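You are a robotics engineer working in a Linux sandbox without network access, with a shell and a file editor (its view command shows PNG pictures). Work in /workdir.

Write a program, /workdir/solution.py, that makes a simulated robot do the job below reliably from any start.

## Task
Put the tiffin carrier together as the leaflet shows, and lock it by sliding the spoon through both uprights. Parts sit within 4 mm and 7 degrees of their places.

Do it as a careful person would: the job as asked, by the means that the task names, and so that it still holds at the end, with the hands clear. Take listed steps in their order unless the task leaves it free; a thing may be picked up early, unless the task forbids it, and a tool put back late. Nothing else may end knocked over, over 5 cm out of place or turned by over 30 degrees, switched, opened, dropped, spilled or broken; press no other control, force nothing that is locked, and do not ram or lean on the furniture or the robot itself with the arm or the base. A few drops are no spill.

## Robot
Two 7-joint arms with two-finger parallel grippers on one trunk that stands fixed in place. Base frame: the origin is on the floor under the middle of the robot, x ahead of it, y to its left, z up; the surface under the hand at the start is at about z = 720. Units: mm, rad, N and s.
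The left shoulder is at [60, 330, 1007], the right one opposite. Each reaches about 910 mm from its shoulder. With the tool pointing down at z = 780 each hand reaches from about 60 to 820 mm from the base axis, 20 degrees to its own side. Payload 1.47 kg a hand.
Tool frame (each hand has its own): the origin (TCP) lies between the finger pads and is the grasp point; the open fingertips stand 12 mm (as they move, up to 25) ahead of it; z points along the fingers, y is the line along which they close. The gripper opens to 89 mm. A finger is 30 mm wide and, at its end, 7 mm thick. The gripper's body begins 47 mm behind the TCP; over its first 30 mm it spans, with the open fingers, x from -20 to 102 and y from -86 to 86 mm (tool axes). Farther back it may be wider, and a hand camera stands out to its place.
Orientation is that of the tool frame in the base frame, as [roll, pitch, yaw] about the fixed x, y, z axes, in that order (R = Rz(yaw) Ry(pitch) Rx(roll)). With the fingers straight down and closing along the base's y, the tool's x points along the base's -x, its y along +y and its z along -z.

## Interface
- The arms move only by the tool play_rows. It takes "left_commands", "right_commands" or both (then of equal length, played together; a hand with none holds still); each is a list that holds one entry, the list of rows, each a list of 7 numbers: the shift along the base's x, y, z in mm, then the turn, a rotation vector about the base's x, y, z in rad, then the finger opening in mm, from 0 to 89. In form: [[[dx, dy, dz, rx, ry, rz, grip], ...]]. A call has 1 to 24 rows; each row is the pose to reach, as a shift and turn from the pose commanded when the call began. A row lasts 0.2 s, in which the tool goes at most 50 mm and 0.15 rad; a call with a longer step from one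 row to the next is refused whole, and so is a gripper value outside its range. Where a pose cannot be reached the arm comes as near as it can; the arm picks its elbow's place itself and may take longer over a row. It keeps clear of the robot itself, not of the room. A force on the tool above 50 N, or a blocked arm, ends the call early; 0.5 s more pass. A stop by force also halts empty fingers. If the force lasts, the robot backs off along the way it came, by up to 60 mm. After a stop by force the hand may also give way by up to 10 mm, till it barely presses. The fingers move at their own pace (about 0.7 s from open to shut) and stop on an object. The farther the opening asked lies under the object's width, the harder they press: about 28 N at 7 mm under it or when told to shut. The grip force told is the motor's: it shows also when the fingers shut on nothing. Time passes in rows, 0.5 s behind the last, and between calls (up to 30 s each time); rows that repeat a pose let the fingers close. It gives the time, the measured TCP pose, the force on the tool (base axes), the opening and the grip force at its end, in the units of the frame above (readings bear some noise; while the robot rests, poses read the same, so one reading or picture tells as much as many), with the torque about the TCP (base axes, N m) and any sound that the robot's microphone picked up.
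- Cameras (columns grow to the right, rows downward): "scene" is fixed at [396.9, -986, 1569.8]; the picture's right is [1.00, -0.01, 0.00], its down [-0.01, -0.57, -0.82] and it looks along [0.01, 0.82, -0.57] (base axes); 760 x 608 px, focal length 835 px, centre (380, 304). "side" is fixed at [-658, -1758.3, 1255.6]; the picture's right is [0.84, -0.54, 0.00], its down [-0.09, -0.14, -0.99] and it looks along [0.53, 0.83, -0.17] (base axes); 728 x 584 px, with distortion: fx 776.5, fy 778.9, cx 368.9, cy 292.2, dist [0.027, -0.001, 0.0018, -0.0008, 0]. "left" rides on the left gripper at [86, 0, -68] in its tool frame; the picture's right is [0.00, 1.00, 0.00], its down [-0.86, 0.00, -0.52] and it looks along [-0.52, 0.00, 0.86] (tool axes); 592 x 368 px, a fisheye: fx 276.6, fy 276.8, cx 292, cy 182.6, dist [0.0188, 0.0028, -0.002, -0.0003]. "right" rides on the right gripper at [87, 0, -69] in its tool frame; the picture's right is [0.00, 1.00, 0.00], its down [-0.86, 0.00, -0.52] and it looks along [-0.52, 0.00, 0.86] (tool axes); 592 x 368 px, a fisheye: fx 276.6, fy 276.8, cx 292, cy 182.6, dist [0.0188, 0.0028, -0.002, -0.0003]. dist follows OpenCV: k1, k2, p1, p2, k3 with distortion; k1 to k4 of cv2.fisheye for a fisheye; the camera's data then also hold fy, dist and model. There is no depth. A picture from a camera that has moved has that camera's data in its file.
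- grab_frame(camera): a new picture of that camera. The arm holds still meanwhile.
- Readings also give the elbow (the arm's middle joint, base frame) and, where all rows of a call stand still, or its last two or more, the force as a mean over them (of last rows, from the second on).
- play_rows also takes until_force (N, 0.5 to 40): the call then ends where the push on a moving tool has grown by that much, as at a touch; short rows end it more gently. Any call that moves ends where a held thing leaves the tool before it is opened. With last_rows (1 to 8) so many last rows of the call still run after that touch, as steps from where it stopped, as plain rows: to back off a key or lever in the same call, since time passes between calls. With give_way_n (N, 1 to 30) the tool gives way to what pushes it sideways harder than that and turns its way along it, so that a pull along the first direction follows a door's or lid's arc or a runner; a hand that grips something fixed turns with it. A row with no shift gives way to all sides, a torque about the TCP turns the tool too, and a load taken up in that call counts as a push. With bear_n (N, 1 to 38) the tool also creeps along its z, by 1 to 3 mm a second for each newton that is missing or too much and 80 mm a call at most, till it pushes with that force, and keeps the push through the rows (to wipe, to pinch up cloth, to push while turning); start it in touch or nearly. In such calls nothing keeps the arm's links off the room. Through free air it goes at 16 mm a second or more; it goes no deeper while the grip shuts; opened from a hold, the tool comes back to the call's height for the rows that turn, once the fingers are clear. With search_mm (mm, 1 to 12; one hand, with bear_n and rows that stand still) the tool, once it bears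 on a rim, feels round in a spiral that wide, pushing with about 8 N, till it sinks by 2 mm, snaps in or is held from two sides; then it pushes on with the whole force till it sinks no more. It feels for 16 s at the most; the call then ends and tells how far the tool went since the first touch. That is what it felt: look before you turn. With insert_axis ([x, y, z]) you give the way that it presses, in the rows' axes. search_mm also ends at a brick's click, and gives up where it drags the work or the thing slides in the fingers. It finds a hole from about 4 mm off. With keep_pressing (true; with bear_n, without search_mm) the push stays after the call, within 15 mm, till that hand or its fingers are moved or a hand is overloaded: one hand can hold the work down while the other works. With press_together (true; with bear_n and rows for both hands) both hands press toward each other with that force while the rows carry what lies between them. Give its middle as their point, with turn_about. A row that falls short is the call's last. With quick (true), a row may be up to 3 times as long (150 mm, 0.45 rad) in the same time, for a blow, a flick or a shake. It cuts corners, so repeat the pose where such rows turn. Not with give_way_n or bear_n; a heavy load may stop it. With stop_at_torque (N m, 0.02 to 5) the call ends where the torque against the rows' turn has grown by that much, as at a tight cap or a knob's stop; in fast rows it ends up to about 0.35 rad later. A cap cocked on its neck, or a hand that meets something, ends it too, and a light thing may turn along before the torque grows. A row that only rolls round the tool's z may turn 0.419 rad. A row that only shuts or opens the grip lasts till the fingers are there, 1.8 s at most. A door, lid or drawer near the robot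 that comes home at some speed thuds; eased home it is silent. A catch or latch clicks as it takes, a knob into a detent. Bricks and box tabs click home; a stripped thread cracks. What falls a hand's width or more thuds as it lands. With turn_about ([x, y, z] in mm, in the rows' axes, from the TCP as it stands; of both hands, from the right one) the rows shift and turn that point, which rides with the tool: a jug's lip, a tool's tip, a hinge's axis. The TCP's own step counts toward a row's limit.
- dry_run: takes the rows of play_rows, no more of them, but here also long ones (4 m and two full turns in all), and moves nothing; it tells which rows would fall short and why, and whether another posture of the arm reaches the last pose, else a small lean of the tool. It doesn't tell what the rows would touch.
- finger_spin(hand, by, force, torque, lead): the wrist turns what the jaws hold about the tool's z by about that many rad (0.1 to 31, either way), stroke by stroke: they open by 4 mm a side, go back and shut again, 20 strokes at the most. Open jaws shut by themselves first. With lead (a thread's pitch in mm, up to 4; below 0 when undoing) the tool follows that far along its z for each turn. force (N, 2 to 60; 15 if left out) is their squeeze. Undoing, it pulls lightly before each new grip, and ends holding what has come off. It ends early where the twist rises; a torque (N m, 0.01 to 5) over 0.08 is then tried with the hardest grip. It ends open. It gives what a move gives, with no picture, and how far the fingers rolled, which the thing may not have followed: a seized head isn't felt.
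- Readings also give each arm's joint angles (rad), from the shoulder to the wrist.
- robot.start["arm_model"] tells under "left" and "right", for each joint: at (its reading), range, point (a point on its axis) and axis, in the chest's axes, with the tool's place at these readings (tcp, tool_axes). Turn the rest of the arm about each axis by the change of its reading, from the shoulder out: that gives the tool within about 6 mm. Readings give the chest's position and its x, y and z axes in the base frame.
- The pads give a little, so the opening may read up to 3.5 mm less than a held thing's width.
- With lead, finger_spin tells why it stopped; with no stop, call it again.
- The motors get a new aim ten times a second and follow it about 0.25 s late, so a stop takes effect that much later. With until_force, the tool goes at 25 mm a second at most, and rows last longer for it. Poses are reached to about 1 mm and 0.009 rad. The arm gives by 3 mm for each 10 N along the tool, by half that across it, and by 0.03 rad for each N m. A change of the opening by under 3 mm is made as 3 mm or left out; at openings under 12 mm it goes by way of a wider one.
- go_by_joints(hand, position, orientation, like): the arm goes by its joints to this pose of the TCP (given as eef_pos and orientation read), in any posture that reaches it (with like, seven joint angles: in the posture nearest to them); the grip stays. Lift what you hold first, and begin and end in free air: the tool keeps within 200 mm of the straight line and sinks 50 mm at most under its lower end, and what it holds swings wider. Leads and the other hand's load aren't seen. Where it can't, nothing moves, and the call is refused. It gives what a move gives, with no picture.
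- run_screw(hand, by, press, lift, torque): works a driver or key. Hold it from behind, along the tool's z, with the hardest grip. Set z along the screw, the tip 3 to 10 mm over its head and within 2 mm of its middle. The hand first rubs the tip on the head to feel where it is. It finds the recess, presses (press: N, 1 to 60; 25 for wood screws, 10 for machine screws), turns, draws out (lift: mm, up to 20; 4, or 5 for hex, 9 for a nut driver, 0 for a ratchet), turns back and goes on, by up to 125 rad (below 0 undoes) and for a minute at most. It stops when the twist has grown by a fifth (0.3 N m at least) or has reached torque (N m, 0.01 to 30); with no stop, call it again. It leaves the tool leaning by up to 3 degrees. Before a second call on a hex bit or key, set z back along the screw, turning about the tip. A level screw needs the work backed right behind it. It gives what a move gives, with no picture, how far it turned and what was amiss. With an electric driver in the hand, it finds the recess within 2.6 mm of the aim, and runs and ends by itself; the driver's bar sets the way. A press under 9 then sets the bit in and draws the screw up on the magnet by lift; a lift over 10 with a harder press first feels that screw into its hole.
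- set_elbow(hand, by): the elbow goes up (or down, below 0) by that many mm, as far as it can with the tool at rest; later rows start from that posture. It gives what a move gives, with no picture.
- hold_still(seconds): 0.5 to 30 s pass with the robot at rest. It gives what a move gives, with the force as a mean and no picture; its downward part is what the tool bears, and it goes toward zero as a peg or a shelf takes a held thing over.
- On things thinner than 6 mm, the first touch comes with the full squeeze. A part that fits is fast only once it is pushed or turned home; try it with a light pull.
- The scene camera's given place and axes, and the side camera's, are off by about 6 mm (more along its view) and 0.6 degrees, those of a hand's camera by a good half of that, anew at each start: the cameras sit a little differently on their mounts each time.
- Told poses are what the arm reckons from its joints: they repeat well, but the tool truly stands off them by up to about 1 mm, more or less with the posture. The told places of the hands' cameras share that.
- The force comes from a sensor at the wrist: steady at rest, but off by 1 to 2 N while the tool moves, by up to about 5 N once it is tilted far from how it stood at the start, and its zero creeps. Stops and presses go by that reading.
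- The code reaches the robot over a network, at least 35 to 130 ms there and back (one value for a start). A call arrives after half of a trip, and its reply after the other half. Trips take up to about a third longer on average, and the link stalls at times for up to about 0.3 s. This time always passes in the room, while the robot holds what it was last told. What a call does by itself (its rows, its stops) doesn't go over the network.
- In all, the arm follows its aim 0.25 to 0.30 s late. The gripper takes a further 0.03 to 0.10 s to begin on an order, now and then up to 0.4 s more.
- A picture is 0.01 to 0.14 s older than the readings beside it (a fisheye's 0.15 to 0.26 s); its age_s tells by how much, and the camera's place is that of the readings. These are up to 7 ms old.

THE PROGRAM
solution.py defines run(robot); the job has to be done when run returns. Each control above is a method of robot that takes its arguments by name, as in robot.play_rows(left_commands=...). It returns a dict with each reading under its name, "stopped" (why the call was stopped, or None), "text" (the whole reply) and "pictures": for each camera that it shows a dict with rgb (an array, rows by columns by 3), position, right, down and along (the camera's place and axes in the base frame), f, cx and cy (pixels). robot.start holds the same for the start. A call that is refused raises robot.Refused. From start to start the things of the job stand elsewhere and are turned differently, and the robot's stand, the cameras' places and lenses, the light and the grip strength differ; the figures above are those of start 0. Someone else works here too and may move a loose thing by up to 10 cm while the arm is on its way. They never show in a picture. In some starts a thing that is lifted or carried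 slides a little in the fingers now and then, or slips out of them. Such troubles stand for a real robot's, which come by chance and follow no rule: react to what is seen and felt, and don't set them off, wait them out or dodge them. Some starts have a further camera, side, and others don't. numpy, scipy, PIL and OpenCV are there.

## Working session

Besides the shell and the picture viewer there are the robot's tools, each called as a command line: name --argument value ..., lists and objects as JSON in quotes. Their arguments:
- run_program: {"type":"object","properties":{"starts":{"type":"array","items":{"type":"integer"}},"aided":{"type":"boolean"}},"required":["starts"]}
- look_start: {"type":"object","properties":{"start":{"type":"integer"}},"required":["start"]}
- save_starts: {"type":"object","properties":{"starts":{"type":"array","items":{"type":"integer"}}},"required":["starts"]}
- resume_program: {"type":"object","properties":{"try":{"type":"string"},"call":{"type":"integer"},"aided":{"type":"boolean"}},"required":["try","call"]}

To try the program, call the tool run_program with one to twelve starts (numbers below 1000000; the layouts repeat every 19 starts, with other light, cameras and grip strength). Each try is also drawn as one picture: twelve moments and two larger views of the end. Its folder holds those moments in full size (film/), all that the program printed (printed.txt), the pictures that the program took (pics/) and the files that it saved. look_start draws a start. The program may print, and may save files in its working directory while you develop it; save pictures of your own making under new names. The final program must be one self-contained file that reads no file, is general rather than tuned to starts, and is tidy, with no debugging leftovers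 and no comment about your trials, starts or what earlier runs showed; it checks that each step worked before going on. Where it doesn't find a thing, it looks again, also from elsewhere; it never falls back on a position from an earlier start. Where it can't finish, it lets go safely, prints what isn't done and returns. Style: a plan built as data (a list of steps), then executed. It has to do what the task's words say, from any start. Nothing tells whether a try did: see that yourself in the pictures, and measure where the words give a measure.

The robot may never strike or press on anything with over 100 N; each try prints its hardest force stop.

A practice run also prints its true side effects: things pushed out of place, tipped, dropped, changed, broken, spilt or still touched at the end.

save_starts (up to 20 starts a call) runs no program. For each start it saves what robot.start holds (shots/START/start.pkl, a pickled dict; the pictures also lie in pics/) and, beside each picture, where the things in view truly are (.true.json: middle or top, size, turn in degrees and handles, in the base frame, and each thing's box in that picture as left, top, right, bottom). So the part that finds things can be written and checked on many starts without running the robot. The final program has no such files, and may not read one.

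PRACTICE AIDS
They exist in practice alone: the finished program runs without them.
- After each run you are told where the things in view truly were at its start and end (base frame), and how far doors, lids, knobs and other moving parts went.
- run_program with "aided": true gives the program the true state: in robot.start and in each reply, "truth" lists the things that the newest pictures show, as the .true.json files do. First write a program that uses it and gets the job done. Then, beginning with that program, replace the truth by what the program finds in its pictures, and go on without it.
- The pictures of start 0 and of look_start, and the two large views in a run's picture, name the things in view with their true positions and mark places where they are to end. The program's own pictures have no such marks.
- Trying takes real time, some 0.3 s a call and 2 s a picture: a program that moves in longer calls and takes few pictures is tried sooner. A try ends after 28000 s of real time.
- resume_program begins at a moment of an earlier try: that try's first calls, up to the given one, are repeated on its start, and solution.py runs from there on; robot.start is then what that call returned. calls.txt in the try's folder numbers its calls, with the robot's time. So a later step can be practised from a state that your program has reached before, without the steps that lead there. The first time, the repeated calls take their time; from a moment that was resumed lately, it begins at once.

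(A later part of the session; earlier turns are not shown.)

```bash
cd /workdir; for s in 1 2 3 4 6; do echo "=========== $s"; awk '/STEP handle/{f=1} /STEP spoon/{f=0} f' runs/013_start$s/log.txt | grep -v "align\| check \|hold_still\|spot carrier\|TRUE handle in tool" | cut -c1-260; done
```

```text
=========== 1
18 42s ######## STEP handle
19 42s === grasp handle right [0.0 0.0 64.0] [0.00 -0.00 -1.00] [1.00 0.00 0.00] twin 0
20 74s    TRUE handle at [574.0 -63.0 756.0 -156.0 0.0] [720.0, 793.0] tool [574 -63 999] w 43.6
23 82s spot handle [6] True 1:0.63[0.74 0.53]332 1:0.21[0.17 0.22]377 0:0.63[0.74 0.53]332 last 0.63[0.74 0.53]332 [574.4 -62.5 720.0] 23.5 err [0.4 0.5 0.3] yaw -0.5 tilt 0.0/0
26 87s spot handle [7] True  last 0.67[0.65 0.68]369 [574.2 -62.8 720.0] 23.5 err [0.2 0.2 0.3] yaw -0.5 tilt 0.0/0
30 91s hold [8] handle kept 0.57[0.55 0.58]242 slid 0.58[0.55 0.58]241 NEW [-0.5 0.2 63.5] [0.1 0.1 0.2] w 15.6 err [0.6 -0.0 0.1] yaw -0.2 tilt 0.1/0
32 98s !!!! DROP handle [540.3 -119.7 941.9]
33 99s play_rows  ['heard: thud'] [540.2 -119.7 941.8] F [-0.20 0.00 0.00] w 60.1
33 99s    TRUE handle at [573.0 -67.0 756.0 -168.0 0.0] [720.0, 793.0] tool [540 -120 942] w 60.1
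33 99s PRINT Setback: dropped on purpose.
43 113s spot handle [9, 10, 11, 12] True 1:0.60[0.61 0.58]787 1:0.20[0.16 0.21]205 3:0.21[0.13 0.36]123 5:0.27[0.23 0.31]884 0:0.06[0.06 0.06]833 last 0.06[0.06 0.06]833 [572.9 -67.3 720.0] 11.8 err [-0.1 -0.3 0.3] yaw -0.2 tilt 0.0/0
47 147s spot handle [13, 14] True 1:0.68[0.75 0.62]435 1:0.25[0.30 0.20]441 5:0.42[0.40 0.41]442 0:0.68[0.75 0.62]435 last 0.68[0.75 0.62]435 [572.9 -66.5 720.0] 12.0 err [-0.1 0.5 0.3] yaw -0.0 tilt 0.0/0
47 147s home handle False [-150.50 184.28 0.75] TRULY [-149.3 108.6 -0.3] yaw 43 tilt 0
48 147s === grasp handle right [0.0 0.0 64.0] [0.00 -0.00 -1.00] [1.00 0.00 0.00] twin 0
52 161s spot handle [15] True 1:0.69[0.76 0.61]331 1:0.19[0.16 0.21]399 0:0.69[0.75 0.62]331 last 0.69[0.75 0.62]331 [572.9 -66.8 720.0] 11.9 err [-0.1 0.2 0.3] yaw -0.1 tilt 0.0/0
55 166s spot handle [16] True  last 0.71[0.66 0.74]370 [572.7 -66.9 720.0] 11.9 err [-0.3 0.1 0.3] yaw -0.1 tilt 0.0/0
59 170s hold [17] handle kept 0.59[0.56 0.59]235 slid 0.59[0.53 0.65]235 NEW [0.1 -0.2 63.0] [0.2 0.2 0.1] w 15.2 err [0.8 0.1 0.8] yaw 0.0 tilt 0.1/0
61 176s !!!! DROP handle [559.7 -20.6 901.2]
62 178s play_rows  ['heard: thud'] [559.9 -20.6 901.5] F [0.20 0.20 -0.50] w 60.1
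62 178s    TRUE handle at [617.0 -82.0 735.0 -162.0 104.0] [707.0, 763.0] tool [560 -21 902] w 60.1
62 178s PRINT Setback: dropped on purpose.
72 194s spot handle [18, 19, 20, 21] True 1:0.24[0.21 0.26]793 1:0.48[0.53 0.43]817 3:0.15[0.16 0.12]325 5:0.52[0.56 0.48]822 0:0.07[0.08 0.06]847 last 0.07[0.08 0.06]847 [605.4 -46.5 743.1] 18.3 err [-0.5 1.7 1.4] yaw 0.3 tilt 100.7/104
76 220s spot handle [22, 23] True 1:0.33[0.28 0.38]345 1:0.54[0.62 0.46]473 5:0.59[0.64 0.53]466 0:0.52[0.58 0.44]477 last 0.52[0.58 0.44]477 [606.3 -47.7 735.8] 18.2 err [0.4 0.2 -4.7] yaw 0.2 tilt 98.7/104
76 220s home handle False [-134.74 184.32 1.87] TRULY [-194.7 98.8 -21.3] yaw 49 tilt 104
78 230s === grasp handle left [67.0 -15.0 21.6] [0.00 1.00 0.00] [1.00 0.00 0.00] twin 180
82 244s spot handle [24] False 1:0.35[0.37 0.30]183 1:0.33[0.36 0.28]266 0:0.35[0.35 0.33]295 last 0.35[0.35 0.33]295 [606.3 -47.7 735.8] 18.2 err [0.4 0.2 -4.7] yaw 0.2 tilt 98.7/104
82 244s PRINT Setback: the handle is not where it was.
92 259s spot handle [25, 26, 27, 28] True 1:0.21[0.23 0.19]590 1:0.45[0.54 0.37]943 3:0.15[0.13 0.16]860 5:0.47[0.53 0.41]944 0:0.46[0.53 0.39]937 last 0.46[0.53 0.39]937 [606.4 -47.2 736.7] 18.0 err [0.3 0.6 -3.8] yaw -0.0 tilt 98.8/104
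97 292s spot handle [29, 30] True 1:0.31[0.26 0.34]348 1:0.43[0.46 0.39]474 5:0.54[0.59 0.47]466 0:0.48[0.57 0.40]465 last 0.48[0.57 0.40]465 [605.6 -47.2 730.0] 17.9 err [-0.5 0.4 -9.1] yaw -0.1 tilt 96.5/104
97 292s home handle False [-140.50 183.53 1.83] TRULY [-194.7 98.8 -21.3] yaw 49 tilt 104
97 292s PRINT STUCK the handle cannot be reached
99 305s PRINT The handle is in place.
=========== 2
18 42s ######## STEP handle
19 42s === grasp handle right [0.0 0.0 64.0] [0.00 -0.00 -1.00] [1.00 0.00 0.00] twin 0
20 74s    TRUE handle at [470.0 17.0 756.0 76.0 0.0] [720.0, 793.0] tool [470 16 1000] w 44.3
23 82s spot handle [6] True 1:0.73[0.69 0.75]329 1:0.20[0.20 0.19]391 0:0.73[0.69 0.75]329 last 0.73[0.69 0.75]329 [470.7 16.5 720.0] 76.3 err [0.7 -0.5 0.3] yaw 0.3 tilt 0.0/0
26 88s spot handle [7] True  last 0.64[0.68 0.59]368 [470.4 16.9 720.0] 76.3 err [0.4 -0.1 0.3] yaw 0.3 tilt 0.0/0
30 92s hold [8] handle kept 0.61[0.61 0.60]240 slid 0.63[0.59 0.65]240 NEW [0.0 -0.1 63.9] [-0.0 -0.1 -0.1] w 15.5 err [0.3 0.1 0.4] yaw 0.3 tilt 0.2/0
32 99s !!!! DROP handle [499.9 -59.9 892.0]
33 100s play_rows  ['heard: thud'] [500.0 -59.8 891.9] F [-0.20 0.30 -0.20] w 60.1
33 100s    TRUE handle at [449.0 -110.0 735.0 134.0 104.0] [707.0, 763.0] tool [500 -60 892] w 60.1
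33 100s PRINT Setback: dropped on purpose.
44 120s spot handle [9, 10, 11, 12] True 1:0.27[0.30 0.22]227 1:0.60[0.63 0.56]898 3:0.35[0.24 0.36]40 5:0.61[0.64 0.57]901 0:0.07[0.08 0.05]819 last 0.07[0.08 0.05]819 [475.4 -85.5 744.1] 134.2 err [1.2 0.0 -0.0] yaw 0.2 tilt 104.5/104
49 155s spot handle [13, 14] True 1:0.39[0.39 0.38]351 1:0.61[0.63 0.58]471 5:0.61[0.64 0.58]470 0:0.61[0.63 0.58]471 last 0.61[0.63 0.58]471 [475.1 -85.2 744.1] 134.4 err [1.0 0.2 -0.0] yaw 0.4 tilt 104.5/104
49 155s home handle False [-126.45 198.62 1.87] TRULY [188.9 67.5 -21.3] yaw 28 tilt 104
50 155s === grasp handle right [67.0 15.0 21.6] [0.00 -1.00 0.00] [1.00 0.00 0.00] twin 180
54 171s spot handle [15] True 1:0.18[0.17 0.17]315 1:0.37[0.41 0.31]272 0:0.43[0.53 0.34]262 last 0.43[0.53 0.34]262 [474.9 -85.6 744.1] 134.8 err [1.0 -0.4 -0.0] yaw 0.8 tilt 104.4/104
57 176s spot handle [16] True  last 0.39[0.49 0.30]207 [476.1 -85.4 744.1] 133.6 err [1.6 0.4 -0.0] yaw -0.4 tilt 104.5/104
61 180s hold [17] handle kept 0.24[0.33 0.16]127 slid 0.28[0.54 0.15]59 NEW [-65.9 -21.3 15.3] [88.6 0.3 0.0] w 4.0 err [2.0 -0.8 0.6] yaw -0.2 tilt 102.9/104
61 180s === put down False [476.1 -85.4 744.1]
63 180s dry left hand would fall short: row 1, 2 (row 1: the arm would meet the other arm; short by 190.0 mm and 0.209 rad; no clear posture reaches the last pose from here)
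65 180s dry left hand would fall short: row 1, 2 (row 1: the arm would meet the other arm; short by 81.0 mm and 0.122 rad; another posture of the arm reaches the last pose)
71 195s === meet ('right', '[443 -204 1116]', 'z', '[-0.60 0.35 -0.72]', 'x', '[-0.50 -0.87 0.00]') ('left', '[386 -96 1198]', 'z', '[0.61 -0.35 -0.71]', 'x', '[0.50 0.87 0.00]')
73 195s hold [18, 19] handle kept 0.53[0.60 0.47]400 slid 0.58[0.62 0.53]375 NEW [-67.0 -22.0 15.5] [90.2 -0.2 0.2] w 4.0 err [1.2 0.1 -1.1] yaw 0.1 tilt 46.5/46
76 200s hold [20, 21] handle kept 0.55[0.62 0.49]439 slid 0.55[0.62 0.49]433 NEW [-66.8 -21.7 15.8] [90.0 0.1 0.4] w 4.0 err [0.7 -0.0 -1.1] yaw 0.2 tilt 46.3/46
83 217s hold [22] handle kept 0.68[0.61 0.75]232 slid 0.69[0.62 0.75]233 NEW [0.2 0.2 63.0] [-0.3 0.1 0.1] w 15.1 err [0.2 0.5 -0.3] yaw -0.0 tilt 46.6/46
83 217s === handed over left err [0.2 0.5 -0.3] yaw -0.0 tilt 46.6/46
85 219s hold [23] handle kept 0.68[0.61 0.76]233 slid 0.69[0.62 0.75]232  [0.2 0.2 63.0] [-0.3 0.1 0.1] w 15.1 err [0.2 0.2 -0.6] yaw -0.0 tilt 46.6/46
87 224s play_rows  ['left hand out of reach, approached as far as the arm can: row 3 (row 3: the arm is stretch'] [499.6 -100.2 1000.4] F [-0.20 -0.40 0.30] w 15.1
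87 224s PRINT Setback: the left arm did not get there (out of reach).
89 225s hold [24] handle kept 0.67[0.57 0.79]233 slid 0.67[0.57 0.79]232  [0.2 0.2 63.0] [-0.3 0.1 0.1] w 15.1 err [0.2 -0.2 -2.4] yaw 0.4 tilt 13.1/13
94 245s play_rows stopped in row 8 (left hand): the force on the tool changed by as much [] [459.9 19.5 781.7] F [-0.20 -0.80 0.60] w 15.1
94 245s let go [-66.2 -114.7 -1.3] TRULY [68.2 114.6 0.7] yaw 74 tilt 0
95 246s    TRUE handle at [461.0 19.0 756.0 0.0 0.0] [720.0, 793.0] tool [460 20 782] w 43.9
96 249s === put down True [460.0 20.0 720.0]
97 251s PRINT The handle is in place.
=========== 3
18 42s ######## STEP handle
19 76s play_rows  ['head pan, tilt: [0.246, 0.951]'] [300.1 -520.1 1060.0] F [0.00 0.40 0.00] w 88.8
19 76s    TRUE handle at [668.0 272.0 756.0 36.0 0.0] [720.0, 793.0] tool [300 -520 1060] w 88.8
20 76s === grasp handle left [0.0 0.0 64.0] [0.00 -0.00 -1.00] [1.00 0.00 0.00] twin 0
21 80s play_rows  ['head pan, tilt: [0.246, 0.951]'] [665.7 270.6 999.3] F [-0.20 0.00 -0.20] w 44.0
22 85s play_rows  ['head pan, tilt: [0.246, 0.951]'] [666.1 270.7 892.5] F [-0.10 -0.10 0.00] w 44.0
23 88s play_rows  ['head pan, tilt: [0.246, 0.951]'] [666.0 270.7 849.2] F [-0.20 -0.10 0.10] w 44.0
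24 88s spot handle [6] True 1:0.73[0.77 0.68]330 1:0.29[0.31 0.26]204 0:0.73[0.78 0.68]330 last 0.73[0.78 0.68]330 [667.4 270.6 720.0] 35.6 err [-0.6 -1.4 0.3] yaw -0.4 tilt 0.0/0
25 90s play_rows  ['head pan, tilt: [0.246, 0.951]'] [667.5 271.1 833.9] F [-0.20 0.00 -0.10] w 44.0
26 93s play_rows  ['head pan, tilt: [0.246, 0.951]'] [667.1 270.8 784.1] F [0.00 -0.10 0.10] w 44.0
27 93s spot handle [7] True  last 0.71[0.75 0.66]368 [667.2 270.7 720.0] 35.7 err [-0.8 -1.3 0.3] yaw -0.3 tilt 0.0/0
28 94s play_rows  ['head pan, tilt: [0.246, 0.951]'] [667.1 270.7 784.3] F [-0.10 -0.20 0.10] w 44.0
29 96s play_rows  ['head pan, tilt: [0.246, 0.951]'] [667.1 270.7 784.2] F [-0.20 -0.10 0.10] w 15.5
30 97s play_rows  ['head pan, tilt: [0.246, 0.951]'] [667.9 271.1 809.2] F [0.10 0.00 -0.50] w 15.2
31 97s hold [8] handle kept 0.67[0.65 0.67]241 slid 0.67[0.65 0.67]241 NEW [0.3 0.4 63.9] [-0.3 -0.0 0.2] w 15.2 err [-0.8 -0.9 -0.4] yaw -0.2 tilt 0.2/0
32 103s play_rows  ['head pan, tilt: [0.246, 0.951]'] [646.3 238.3 1015.9] F [-0.30 -0.10 -0.40] w 15.2
33 108s play_rows  ['head pan, tilt: [0.246, 0.951]'] [620.7 200.0 1015.6] F [-0.10 -0.20 -0.60] w 15.2
34 110s play_rows  ['head pan, tilt: [0.246, 0.951]'] [619.9 199.6 914.1] F [-0.30 0.00 -0.60] w 15.2
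34 110s !!!! DROP handle [619.9 199.6 914.1]
35 111s play_rows  ['head pan, tilt: [0.246, 0.951]', 'heard: thud'] [619.9 200.5 914.2] F [-0.30 -0.20 0.10] w 59.9
35 111s    TRUE handle at [625.0 184.0 735.0 -78.0 104.0] [707.0, 763.0] tool [620 200 914] w 59.9
35 111s PRINT Setback: dropped on purpose.
36 113s play_rows  ['head pan, tilt: [0.246, 0.951]'] [620.4 200.0 1000.5] F [-0.30 0.00 0.00] w 59.9
37 116s play_rows  ['head pan, tilt: [0.246, 0.951]'] [588.9 268.7 999.8] F [-0.10 0.00 -0.10] w 59.9
39 119s play_rows  ['head pan, tilt: [0.246, 0.951]'] [676.5 123.5 999.0] F [0.00 -0.10 0.00] w 59.9
41 125s play_rows  ['head pan, tilt: [0.246, 0.951]'] [684.1 143.9 1000.2] F [-0.20 0.10 -0.10] w 59.9
42 126s play_rows  ['head pan, tilt: [0.246, 0.951]'] [684.5 146.0 1000.4] F [-0.20 0.00 -0.10] w 59.9
44 129s play_rows  ['head pan, tilt: [0.246, 0.951]'] [588.3 285.3 1000.6] F [0.00 0.00 0.10] w 59.9
45 129s spot handle [9, 10, 11, 12] True 1:0.28[0.26 0.28]562 1:0.57[0.62 0.52]861 5:0.58[0.63 0.53]860 0:0.09[0.10 0.08]857 last 0.09[0.10 0.08]857 [588.4 175.1 744.0] 101.8 err [-2.2 -1.7 -0.0] yaw -0.2 tilt 104.5/104
46 158s play_rows  ['head pan, tilt: [0.246, 0.951]'] [637.2 236.0 1000.3] F [-0.10 -0.10 -0.10] w 59.9
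48 160s play_rows  ['head pan, tilt: [0.246, 0.951]'] [519.4 211.6 1000.0] F [0.10 0.00 0.10] w 59.9
49 160s spot handle [13, 14] True 1:0.36[0.33 0.36]320 1:0.59[0.63 0.53]470 5:0.59[0.63 0.54]475 0:0.59[0.63 0.54]470 last 0.59[0.63 0.54]470 [588.5 175.2 744.0] 101.8 err [-2.1 -1.6 -0.0] yaw -0.2 tilt 104.5/104
49 160s home handle False [-126.45 256.39 1.97] TRULY [273.9 94.7 -21.3] yaw -51 tilt 104
50 160s === grasp handle left [67.0 -15.0 21.6] [0.00 1.00 0.00] [1.00 0.00 0.00] twin 180
51 168s play_rows  ['head pan, tilt: [0.246, 0.951]'] [626.3 114.6 1000.2] F [-0.10 0.10 0.10] w 31.8
52 173s play_rows  ['head pan, tilt: [0.246, 0.951]'] [626.4 114.3 892.4] F [0.00 0.10 0.20] w 31.8
53 177s play_rows  ['head pan, tilt: [0.246, 0.951]'] [626.3 114.8 818.3] F [0.10 0.10 0.00] w 31.8
54 177s spot handle [15] True 1:0.19[0.17 0.20]360 1:0.48[0.53 0.41]262 0:0.48[0.53 0.41]262 last 0.48[0.53 0.41]262 [589.2 175.6 744.0] 101.9 err [-1.4 -1.2 -0.0] yaw -0.1 tilt 104.5/104
55 180s play_rows  ['head pan, tilt: [0.246, 0.951]'] [627.0 114.9 803.5] F [0.10 -0.10 0.20] w 31.8
56 182s play_rows stopped in row 7 (left hand): the force on the tool changed by as much ['head pan, tilt: [0.246, 0.951]'] [626.8 115.3 779.5] F [0.00 0.10 -0.10] w 31.8
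56 182s PRINT Setback: something is in the left hand's way.
57 184s play_rows  ['head pan, tilt: [0.246, 0.951]'] [627.0 115.5 1000.6] F [-0.10 -0.10 0.00] w 31.8
58 187s play_rows  ['head pan, tilt: [0.246, 0.951]'] [662.1 204.8 1000.7] F [0.00 -0.30 -0.10] w 31.8
60 188s play_rows  ['head pan, tilt: [0.246, 0.951]'] [548.1 241.3 1000.9] F [-0.20 0.00 0.00] w 31.8
62 194s play_rows  ['head pan, tilt: [0.246, 0.951]'] [521.4 150.2 1000.2] F [0.00 0.10 0.00] w 31.8
63 195s play_rows  ['head pan, tilt: [0.246, 0.951]'] [519.0 142.3 1000.3] F [-0.10 0.00 0.00] w 31.8
65 196s play_rows  ['head pan, tilt: [0.246, 0.951]'] [635.2 111.7 1000.7] F [0.10 -0.10 0.10] w 31.8
66 196s spot handle [16, 17, 18, 19] True 1:0.28[0.31 0.25]694 1:0.57[0.61 0.53]945 5:0.57[0.61 0.53]942 0:0.57[0.61 0.53]945 last 0.57[0.61 0.53]945 [588.7 175.2 744.0] 102.0 err [-1.9 -1.5 -0.0] yaw 0.0 tilt 104.5/104
67 220s play_rows  ['head pan, tilt: [0.246, 0.951]'] [637.6 236.7 1000.2] F [0.10 0.00 -0.10] w 31.8
69 222s play_rows  ['head pan, tilt: [0.246, 0.951]'] [519.2 211.8 1000.0] F [0.20 0.20 -0.40] w 31.8
70 222s spot handle [20, 21] True 1:0.36[0.35 0.34]329 1:0.56[0.61 0.50]467 5:0.56[0.64 0.49]471 0:0.56[0.61 0.51]467 last 0.56[0.61 0.51]467 [588.0 174.8 744.0] 102.1 err [-2.6 -1.9 -0.0] yaw 0.1 tilt 104.5/104
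70 222s home handle False [-126.45 255.95 1.97] TRULY [273.9 94.7 -21.3] yaw -51 tilt 104
71 222s === grasp handle left [67.0 -15.0 21.6] [0.00 1.00 0.00] [1.00 0.00 0.00] twin 180
72 230s play_rows  ['head pan, tilt: [0.246, 0.951]'] [626.6 114.3 1000.7] F [0.40 0.10 0.40] w 31.8
73 235s play_rows  ['head pan, tilt: [0.246, 0.951]'] [626.6 114.4 892.2] F [0.00 0.20 0.10] w 31.8
74 239s play_rows  ['head pan, tilt: [0.246, 0.951]'] [626.4 114.5 818.2] F [0.30 -0.20 0.00] w 31.8
75 239s spot handle [22] True 1:0.29[0.27 0.30]355 1:0.50[0.56 0.42]260 0:0.50[0.57 0.42]262 last 0.50[0.57 0.42]262 [589.1 175.4 744.0] 101.9 err [-1.5 -1.3 -0.0] yaw -0.1 tilt 104.5/104
76 242s play_rows  ['head pan, tilt: [0.246, 0.951]'] [627.1 114.6 803.2] F [0.20 0.00 0.10] w 31.8
77 244s play_rows stopped in row 7 (left hand): the force on the tool changed by as much ['head pan, tilt: [0.246, 0.951]'] [627.5 114.3 776.3] F [0.10 -0.10 0.00] w 31.8
77 244s PRINT Setback: something is in the left hand's way.
78 246s play_rows  ['head pan, tilt: [0.246, 0.951]'] [627.4 115.4 1000.7] F [0.10 0.10 0.10] w 31.8
79 249s play_rows  ['head pan, tilt: [0.246, 0.951]'] [661.3 204.6 1000.0] F [0.30 -0.10 0.10] w 31.8
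81 250s play_rows  ['head pan, tilt: [0.246, 0.951]'] [546.6 241.5 1000.3] F [0.20 0.00 -0.20] w 31.8
83 256s play_rows  ['head pan, tilt: [0.246, 0.951]'] [521.1 150.6 1000.2] F [0.10 0.00 -0.10] w 31.8
84 257s play_rows  ['head pan, tilt: [0.246, 0.951]'] [518.3 142.6 999.9] F [0.10 0.10 0.00] w 31.8
86 259s play_rows  ['head pan, tilt: [0.246, 0.951]'] [634.3 112.6 999.9] F [0.20 0.00 -0.10] w 31.8
87 259s spot handle [23, 24, 25, 26] True 1:0.28[0.29 0.25]321 1:0.56[0.60 0.52]944 5:0.57[0.61 0.52]942 0:0.56[0.60 0.52]944 last 0.56[0.60 0.52]944 [588.5 175.2 744.0] 102.0 err [-2.1 -1.5 -0.0] yaw 0.0 tilt 104.5/104
88 283s play_rows  ['head pan, tilt: [0.246, 0.951]'] [636.4 236.9 1000.0] F [0.10 -0.10 0.10] w 31.8
90 284s play_rows  ['head pan, tilt: [0.246, 0.951]'] [519.2 212.2 1000.1] F [0.20 -0.20 0.10] w 31.8
91 284s spot handle [27, 28] True 1:0.35[0.33 0.35]313 1:0.54[0.62 0.47]467 5:0.55[0.62 0.47]472 0:0.55[0.62 0.47]467 last 0.55[0.62 0.47]467 [588.2 174.8 744.0] 101.9 err [-2.4 -2.0 -0.0] yaw -0.1 tilt 104.5/104
91 284s home handle False [-126.46 256.18 1.97] TRULY [273.9 94.7 -21.3] yaw -51 tilt 104
92 284s === grasp handle left [67.0 -15.0 21.6] [0.00 1.00 0.00] [1.00 0.00 0.00] twin 180
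93 294s play_rows  ['head pan, tilt: [0.246, 0.951]'] [626.2 114.2 999.9] F [0.50 -0.10 0.10] w 31.8
94 299s play_rows  ['head pan, tilt: [0.246, 0.951]'] [626.2 114.9 891.6] F [0.40 0.00 0.20] w 31.8
95 303s play_rows  ['head pan, tilt: [0.246, 0.951]'] [625.8 113.8 818.2] F [0.50 -0.10 -0.10] w 31.8
96 303s spot handle [29] True 1:0.26[0.23 0.29]360 1:0.48[0.56 0.40]260 0:0.49[0.56 0.40]259 last 0.49[0.56 0.40]259 [589.2 175.2 744.0] 101.8 err [-1.4 -1.6 -0.0] yaw -0.2 tilt 104.5/104
97 306s play_rows  ['head pan, tilt: [0.246, 0.951]'] [626.5 114.5 803.4] F [0.20 0.00 0.00] w 31.8
98 309s play_rows  ['head pan, tilt: [0.246, 0.951]'] [626.6 115.4 753.2] F [0.20 0.10 0.20] w 31.8
99 309s spot handle [30] True  last 0.45[0.48 0.40]209 [588.2 175.3 744.0] 102.8 err [-2.6 -0.9 -0.0] yaw 0.8 tilt 104.5/104
100 310s play_rows  ['head pan, tilt: [0.246, 0.951]'] [626.6 115.5 753.3] F [0.10 0.10 0.00] w 31.8
101 311s play_rows  ['head pan, tilt: [0.246, 0.951]'] [626.7 115.5 753.3] F [0.30 0.20 -0.10] w 4.1
102 313s play_rows  ['head pan, tilt: [0.246, 0.951]'] [627.1 115.4 778.5] F [0.20 0.00 -0.70] w 4.1
103 313s hold [31] handle kept 0.24[0.39 0.15]122 slid 0.37[0.54 0.25]71 NEW [-63.7 21.9 8.8] [-93.6 0.5 0.6] w 4.1 err [-0.9 -3.9 4.1] yaw 0.4 tilt 108.1/104
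103 313s === put down False [588.2 175.3 744.0]
106 319s play_rows  ['head pan, tilt: [0.246, 0.951]'] [466.0 -35.9 1062.4] F [0.30 -0.20 -0.80] w 4.1
107 322s play_rows  ['head pan, tilt: [0.246, 0.951]'] [336.5 -157.4 1113.2] F [0.10 0.00 -0.70] w 4.1
108 326s play_rows  ['head pan, tilt: [0.246, 0.951]'] [400.5 -258.9 1198.5] F [0.30 0.30 0.20] w 88.8
108 326s === meet ('left', '[336 -157 1113]', 'z', '[-0.01 -0.75 -0.66]', 'x', '[-1.00 0.01 0.01]') ('right', '[400 -259 1198]', 'z', '[-0.01 0.71 -0.71]', 'x', '[1.00 0.01 -0.00]')
110 326s hold [32, 33] handle kept 0.27[0.31 0.22]358 slid 0.54[0.62 0.46]410 NEW [-67.1 22.2 13.3] [-90.6 -0.3 0.7] w 4.1 err [-0.1 1.4 -0.7] yaw 0.2 tilt 42.1/41
111 331s play_rows  ['head pan, tilt: [0.246, 0.951]'] [404.8 -226.4 1167.8] F [-0.10 0.10 0.20] w 43.7
113 331s hold [34, 35] handle kept 0.53[0.62 0.44]465 slid 0.55[0.62 0.48]448 NEW [-66.6 21.9 13.5] [-90.3 -0.3 1.2] w 4.1 err [-0.5 1.2 -0.6] yaw 0.5 tilt 41.8/41
114 335s play_rows  ['head pan, tilt: [0.246, 0.951]'] [403.3 -195.9 1134.7] F [0.10 0.00 0.40] w 43.7
115 336s play_rows  ['head pan, tilt: [0.246, 0.951]'] [403.4 -196.1 1134.8] F [0.20 0.30 0.40] w 15.5
116 338s play_rows  ['head pan, tilt: [0.246, 0.951]'] [336.2 -157.2 1112.9] F [0.20 0.20 0.00] w 31.8
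117 340s play_rows  ['head pan, tilt: [0.246, 0.951]'] [336.9 -104.6 1159.3] F [0.00 0.20 0.00] w 31.8
118 345s play_rows  ['head pan, tilt: [0.246, 0.951]'] [299.4 560.2 1059.8] F [0.30 -0.10 0.00] w 31.8
119 345s hold [36] handle kept 0.62[0.57 0.66]242 slid 0.64[0.59 0.66]244 NEW [1.8 0.1 62.5] [0.1 -0.7 0.2] w 15.5 err [0.2 -0.8 0.1] yaw 0.4 tilt 41.8/41
119 345s === handed over right err [0.2 -0.8 0.1] yaw 0.4 tilt 41.8/41
120 346s play_rows  ['head pan, tilt: [0.246, 0.951]'] [403.4 -196.0 1134.6] F [-0.10 0.40 0.40] w 15.2
121 346s hold [37] handle kept 0.64[0.58 0.68]240 slid 0.64[0.59 0.67]239  [1.8 0.1 62.5] [0.1 -0.7 0.2] w 15.2 err [0.2 -0.7 -0.1] yaw 0.4 tilt 41.8/41
122 352s play_rows  ['head pan, tilt: [0.246, 0.951]'] [505.6 54.6 1044.6] F [-0.50 -0.10 0.50] w 15.2
123 354s play_rows  ['head pan, tilt: [0.246, 0.951]'] [538.7 138.5 1013.6] F [-0.40 0.40 0.60] w 15.2
124 356s play_rows  ['right hand out of reach, approached as far as the arm can: row 1 (row 1: the arm is stretc', 'head pan, tilt: [0.246, 0.951]'] [539.1 137.6 999.9] F [-0.30 0.40 0.10] w 15.2
124 356s PRINT Setback: the right arm did not get there (out of reach).
125 357s play_rows  ['head pan, tilt: [0.246, 0.951]'] [531.0 129.8 1015.2] F [-0.20 0.10 0.20] w 15.2
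126 357s hold [38] handle kept 0.68[0.61 0.75]241 slid 0.68[0.61 0.74]240  [1.8 0.1 62.5] [0.1 -0.7 0.2] w 15.2 err [-0.1 -0.1 0.0] yaw 0.1 tilt 2.1/2
127 361s play_rows  ['head pan, tilt: [0.246, 0.951]'] [531.0 150.0 1014.6] F [-0.60 0.20 0.40] w 15.2
128 366s play_rows  ['head pan, tilt: [0.246, 0.951]'] [536.3 155.2 906.3] F [-0.20 0.10 0.50] w 15.2
129 370s play_rows  ['head pan, tilt: [0.246, 0.951]'] [540.9 159.4 822.9] F [-0.60 0.00 0.00] w 15.2
130 375s play_rows  ['head pan, tilt: [0.246, 0.951]'] [540.7 159.4 789.8] F [-0.10 0.30 0.40] w 15.2
131 377s play_rows stopped in row 8 (right hand): the force on the tool changed by as muc ['head pan, tilt: [0.246, 0.951]'] [540.7 159.6 782.9] F [-0.50 0.50 0.70] w 15.2
131 377s let go [-209.9 -35.5 0.4] TRULY [209.0 34.7 0.7] yaw 27 tilt 0
132 379s play_rows  ['head pan, tilt: [0.246, 0.951]'] [540.5 159.6 781.9] F [-0.10 0.30 0.30] w 44.0
132 379s    TRUE handle at [540.0 160.0 756.0 0.0 0.0] [720.0, 793.0] tool [540 160 782] w 44.0
133 381s play_rows  ['head pan, tilt: [0.246, 0.951]'] [540.5 159.8 817.3] F [-0.20 0.20 -0.20] w 44.0
133 381s === put down True [540.0 160.0 720.0]
134 384s play_rows  ['head pan, tilt: [0.246, 0.951]'] [535.1 154.1 1000.0] F [0.10 0.20 0.00] w 44.0
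134 384s PRINT The handle is in place.
=========== 4
18 42s ######## STEP handle
19 42s === grasp handle right [0.0 0.0 64.0] [0.00 -0.00 -1.00] [1.00 0.00 0.00] twin 0
20 76s    TRUE handle at [492.0 -133.0 756.0 -42.0 0.0] [720.0, 793.0] tool [491 -134 1000] w 44.4
23 83s spot handle [6] True 1:0.63[0.65 0.59]326 1:0.19[0.19 0.17]390 0:0.63[0.65 0.59]326 last 0.63[0.65 0.59]326 [491.7 -133.5 720.0] 138.5 err [-0.3 -0.5 0.3] yaw 0.5 tilt 0.0/0
26 89s spot handle [7] True  last 0.62[0.63 0.60]367 [491.8 -133.2 720.0] 138.5 err [-0.2 -0.2 0.3] yaw 0.5 tilt 0.0/0
30 93s hold [8] handle kept 0.58[0.56 0.57]236 slid 0.60[0.57 0.61]235 NEW [0.3 -0.0 63.7] [0.0 0.2 0.1] w 15.1 err [-0.2 -0.1 -0.2] yaw -0.3 tilt 0.1/0
33 102s !!!! DROP handle [499.5 -60.4 988.3]
34 104s play_rows  ['heard: thud'] [499.7 -60.3 988.4] F [-0.20 -0.10 0.00] w 60.0
34 104s    TRUE handle at [614.0 -242.0 748.0 -80.0 136.0] [708.0, 789.0] tool [500 -60 988] w 60.0
34 104s PRINT Setback: dropped on purpose.
44 119s spot handle [9, 10, 11, 12] False 1:0.33[0.32 0.32]432 1:0.31[0.29 0.31]348 3:0.15[0.12 0.18]565 5:0.34[0.33 0.33]312 0:0.06[0.05 0.06]834 last 0.06[0.05 0.06]834 [502.3 -51.0 720.0] -0.0 err [-111.7 191.0 8.3] yaw 80.0 tilt 0.0/136
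62 188s spot handle [13, 14, 15, 16, 17, 18] False 1:0.25[0.24 0.25]359 1:0.37[0.43 0.31]450 3:0.19[0.16 0.22]881 5:0.41[0.38 0.42]471 0:0.06[0.05 0.05]540 last 0.06[0.05 0.05]540 [502.3 -51.0 720.0] -0.0 err [-111.7 191.0 8.3] yaw 80.0 tilt 0.0/136
80 261s spot handle [19, 20, 21, 22, 23, 24] False 1:0.27[0.24 0.29]609 1:0.33[0.38 0.28]607 3:0.14[0.11 0.18]700 5:0.29[0.23 0.35]563 0:0.05[0.04 0.04]621 last 0.05[0.04 0.04]621 [502.3 -51.0 720.0] -0.0 err [-111.7 191.0 8.3] yaw 80.0 tilt 0.0/136
80 261s PRINT STUCK the handle cannot be found
82 295s PRINT The handle is in place.
=========== 6
19 50s ######## STEP handle
20 84s    TRUE handle at [664.0 61.0 756.0 -19.0 0.0] [720.0, 793.0] tool [300 -520 1060] w 88.8
21 84s === grasp handle left [0.0 0.0 64.0] [0.00 -0.00 -1.00] [1.00 0.00 0.00] twin 180
25 96s spot handle [6] True 1:0.68[0.73 0.63]332 1:0.19[0.15 0.21]397 0:0.68[0.73 0.63]332 last 0.68[0.73 0.63]332 [663.9 61.1 720.0] 161.1 err [-0.1 0.1 0.3] yaw 0.1 tilt 0.0/0
28 102s spot handle [7] True  last 0.69[0.68 0.67]372 [663.9 60.8 720.0] 161.1 err [-0.1 -0.2 0.3] yaw 0.1 tilt 0.0/0
32 106s hold [8] handle kept 0.59[0.61 0.55]242 slid 0.59[0.61 0.55]243 NEW [0.5 -0.1 64.0] [0.3 0.1 0.1] w 15.6 err [0.1 -0.5 -0.2] yaw 0.1 tilt 0.3/0
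35 118s !!!! DROP handle [378.4 -256.7 992.3]
36 119s play_rows  ['heard: thud, thud'] [378.5 -256.8 992.2] F [-0.20 0.30 0.10] w 60.0
36 119s    TRUE handle at [-132.0 -548.0 62.0 -126.0 144.0] [-9.0, 133.0] tool [378 -257 992] w 60.0
36 119s PRINT Setback: dropped on purpose.
37 120s    TRUE handle at [-143.0 -646.0 15.0 -140.0 104.0] [-13.0, 43.0] tool [378 -256 1000] w 60.0
46 134s spot handle [9, 10, 11, 12] False 1:0.16[0.17 0.15]628 1:0.18[0.20 0.14]287 5:0.27[0.20 0.41]587 0:0.05[0.04 0.06]827 last 0.05[0.04 0.06]827 [361.7 -270.0 720.0] 134.6 err [504.7 376.0 741.3] yaw -85.4 tilt 0.0/104
63 198s spot handle [13, 14, 15, 16, 17, 18] False 1:0.35[0.33 0.37]629 1:0.24[0.30 0.19]296 3:0.16[0.13 0.19]658 5:0.37[0.38 0.35]475 0:0.09[0.09 0.08]491 last 0.09[0.09 0.08]491 [361.7 -270.0 720.0] 134.6 err [504.7 376.0 741.3] yaw -85.4 tilt 0.0/104
81 272s spot handle [19, 20, 21, 22, 23, 24] False 1:0.28[0.24 0.31]407 1:0.19[0.21 0.15]442 3:0.15[0.13 0.16]741 5:0.26[0.29 0.22]461 0:0.12[0.09 0.14]261 last 0.12[0.09 0.14]261 [361.7 -270.0 720.0] 134.6 err [504.7 376.0 741.3] yaw -85.4 tilt 0.0/104
81 272s PRINT STUCK the handle cannot be found
83 307s PRINT The handle is in place.
```

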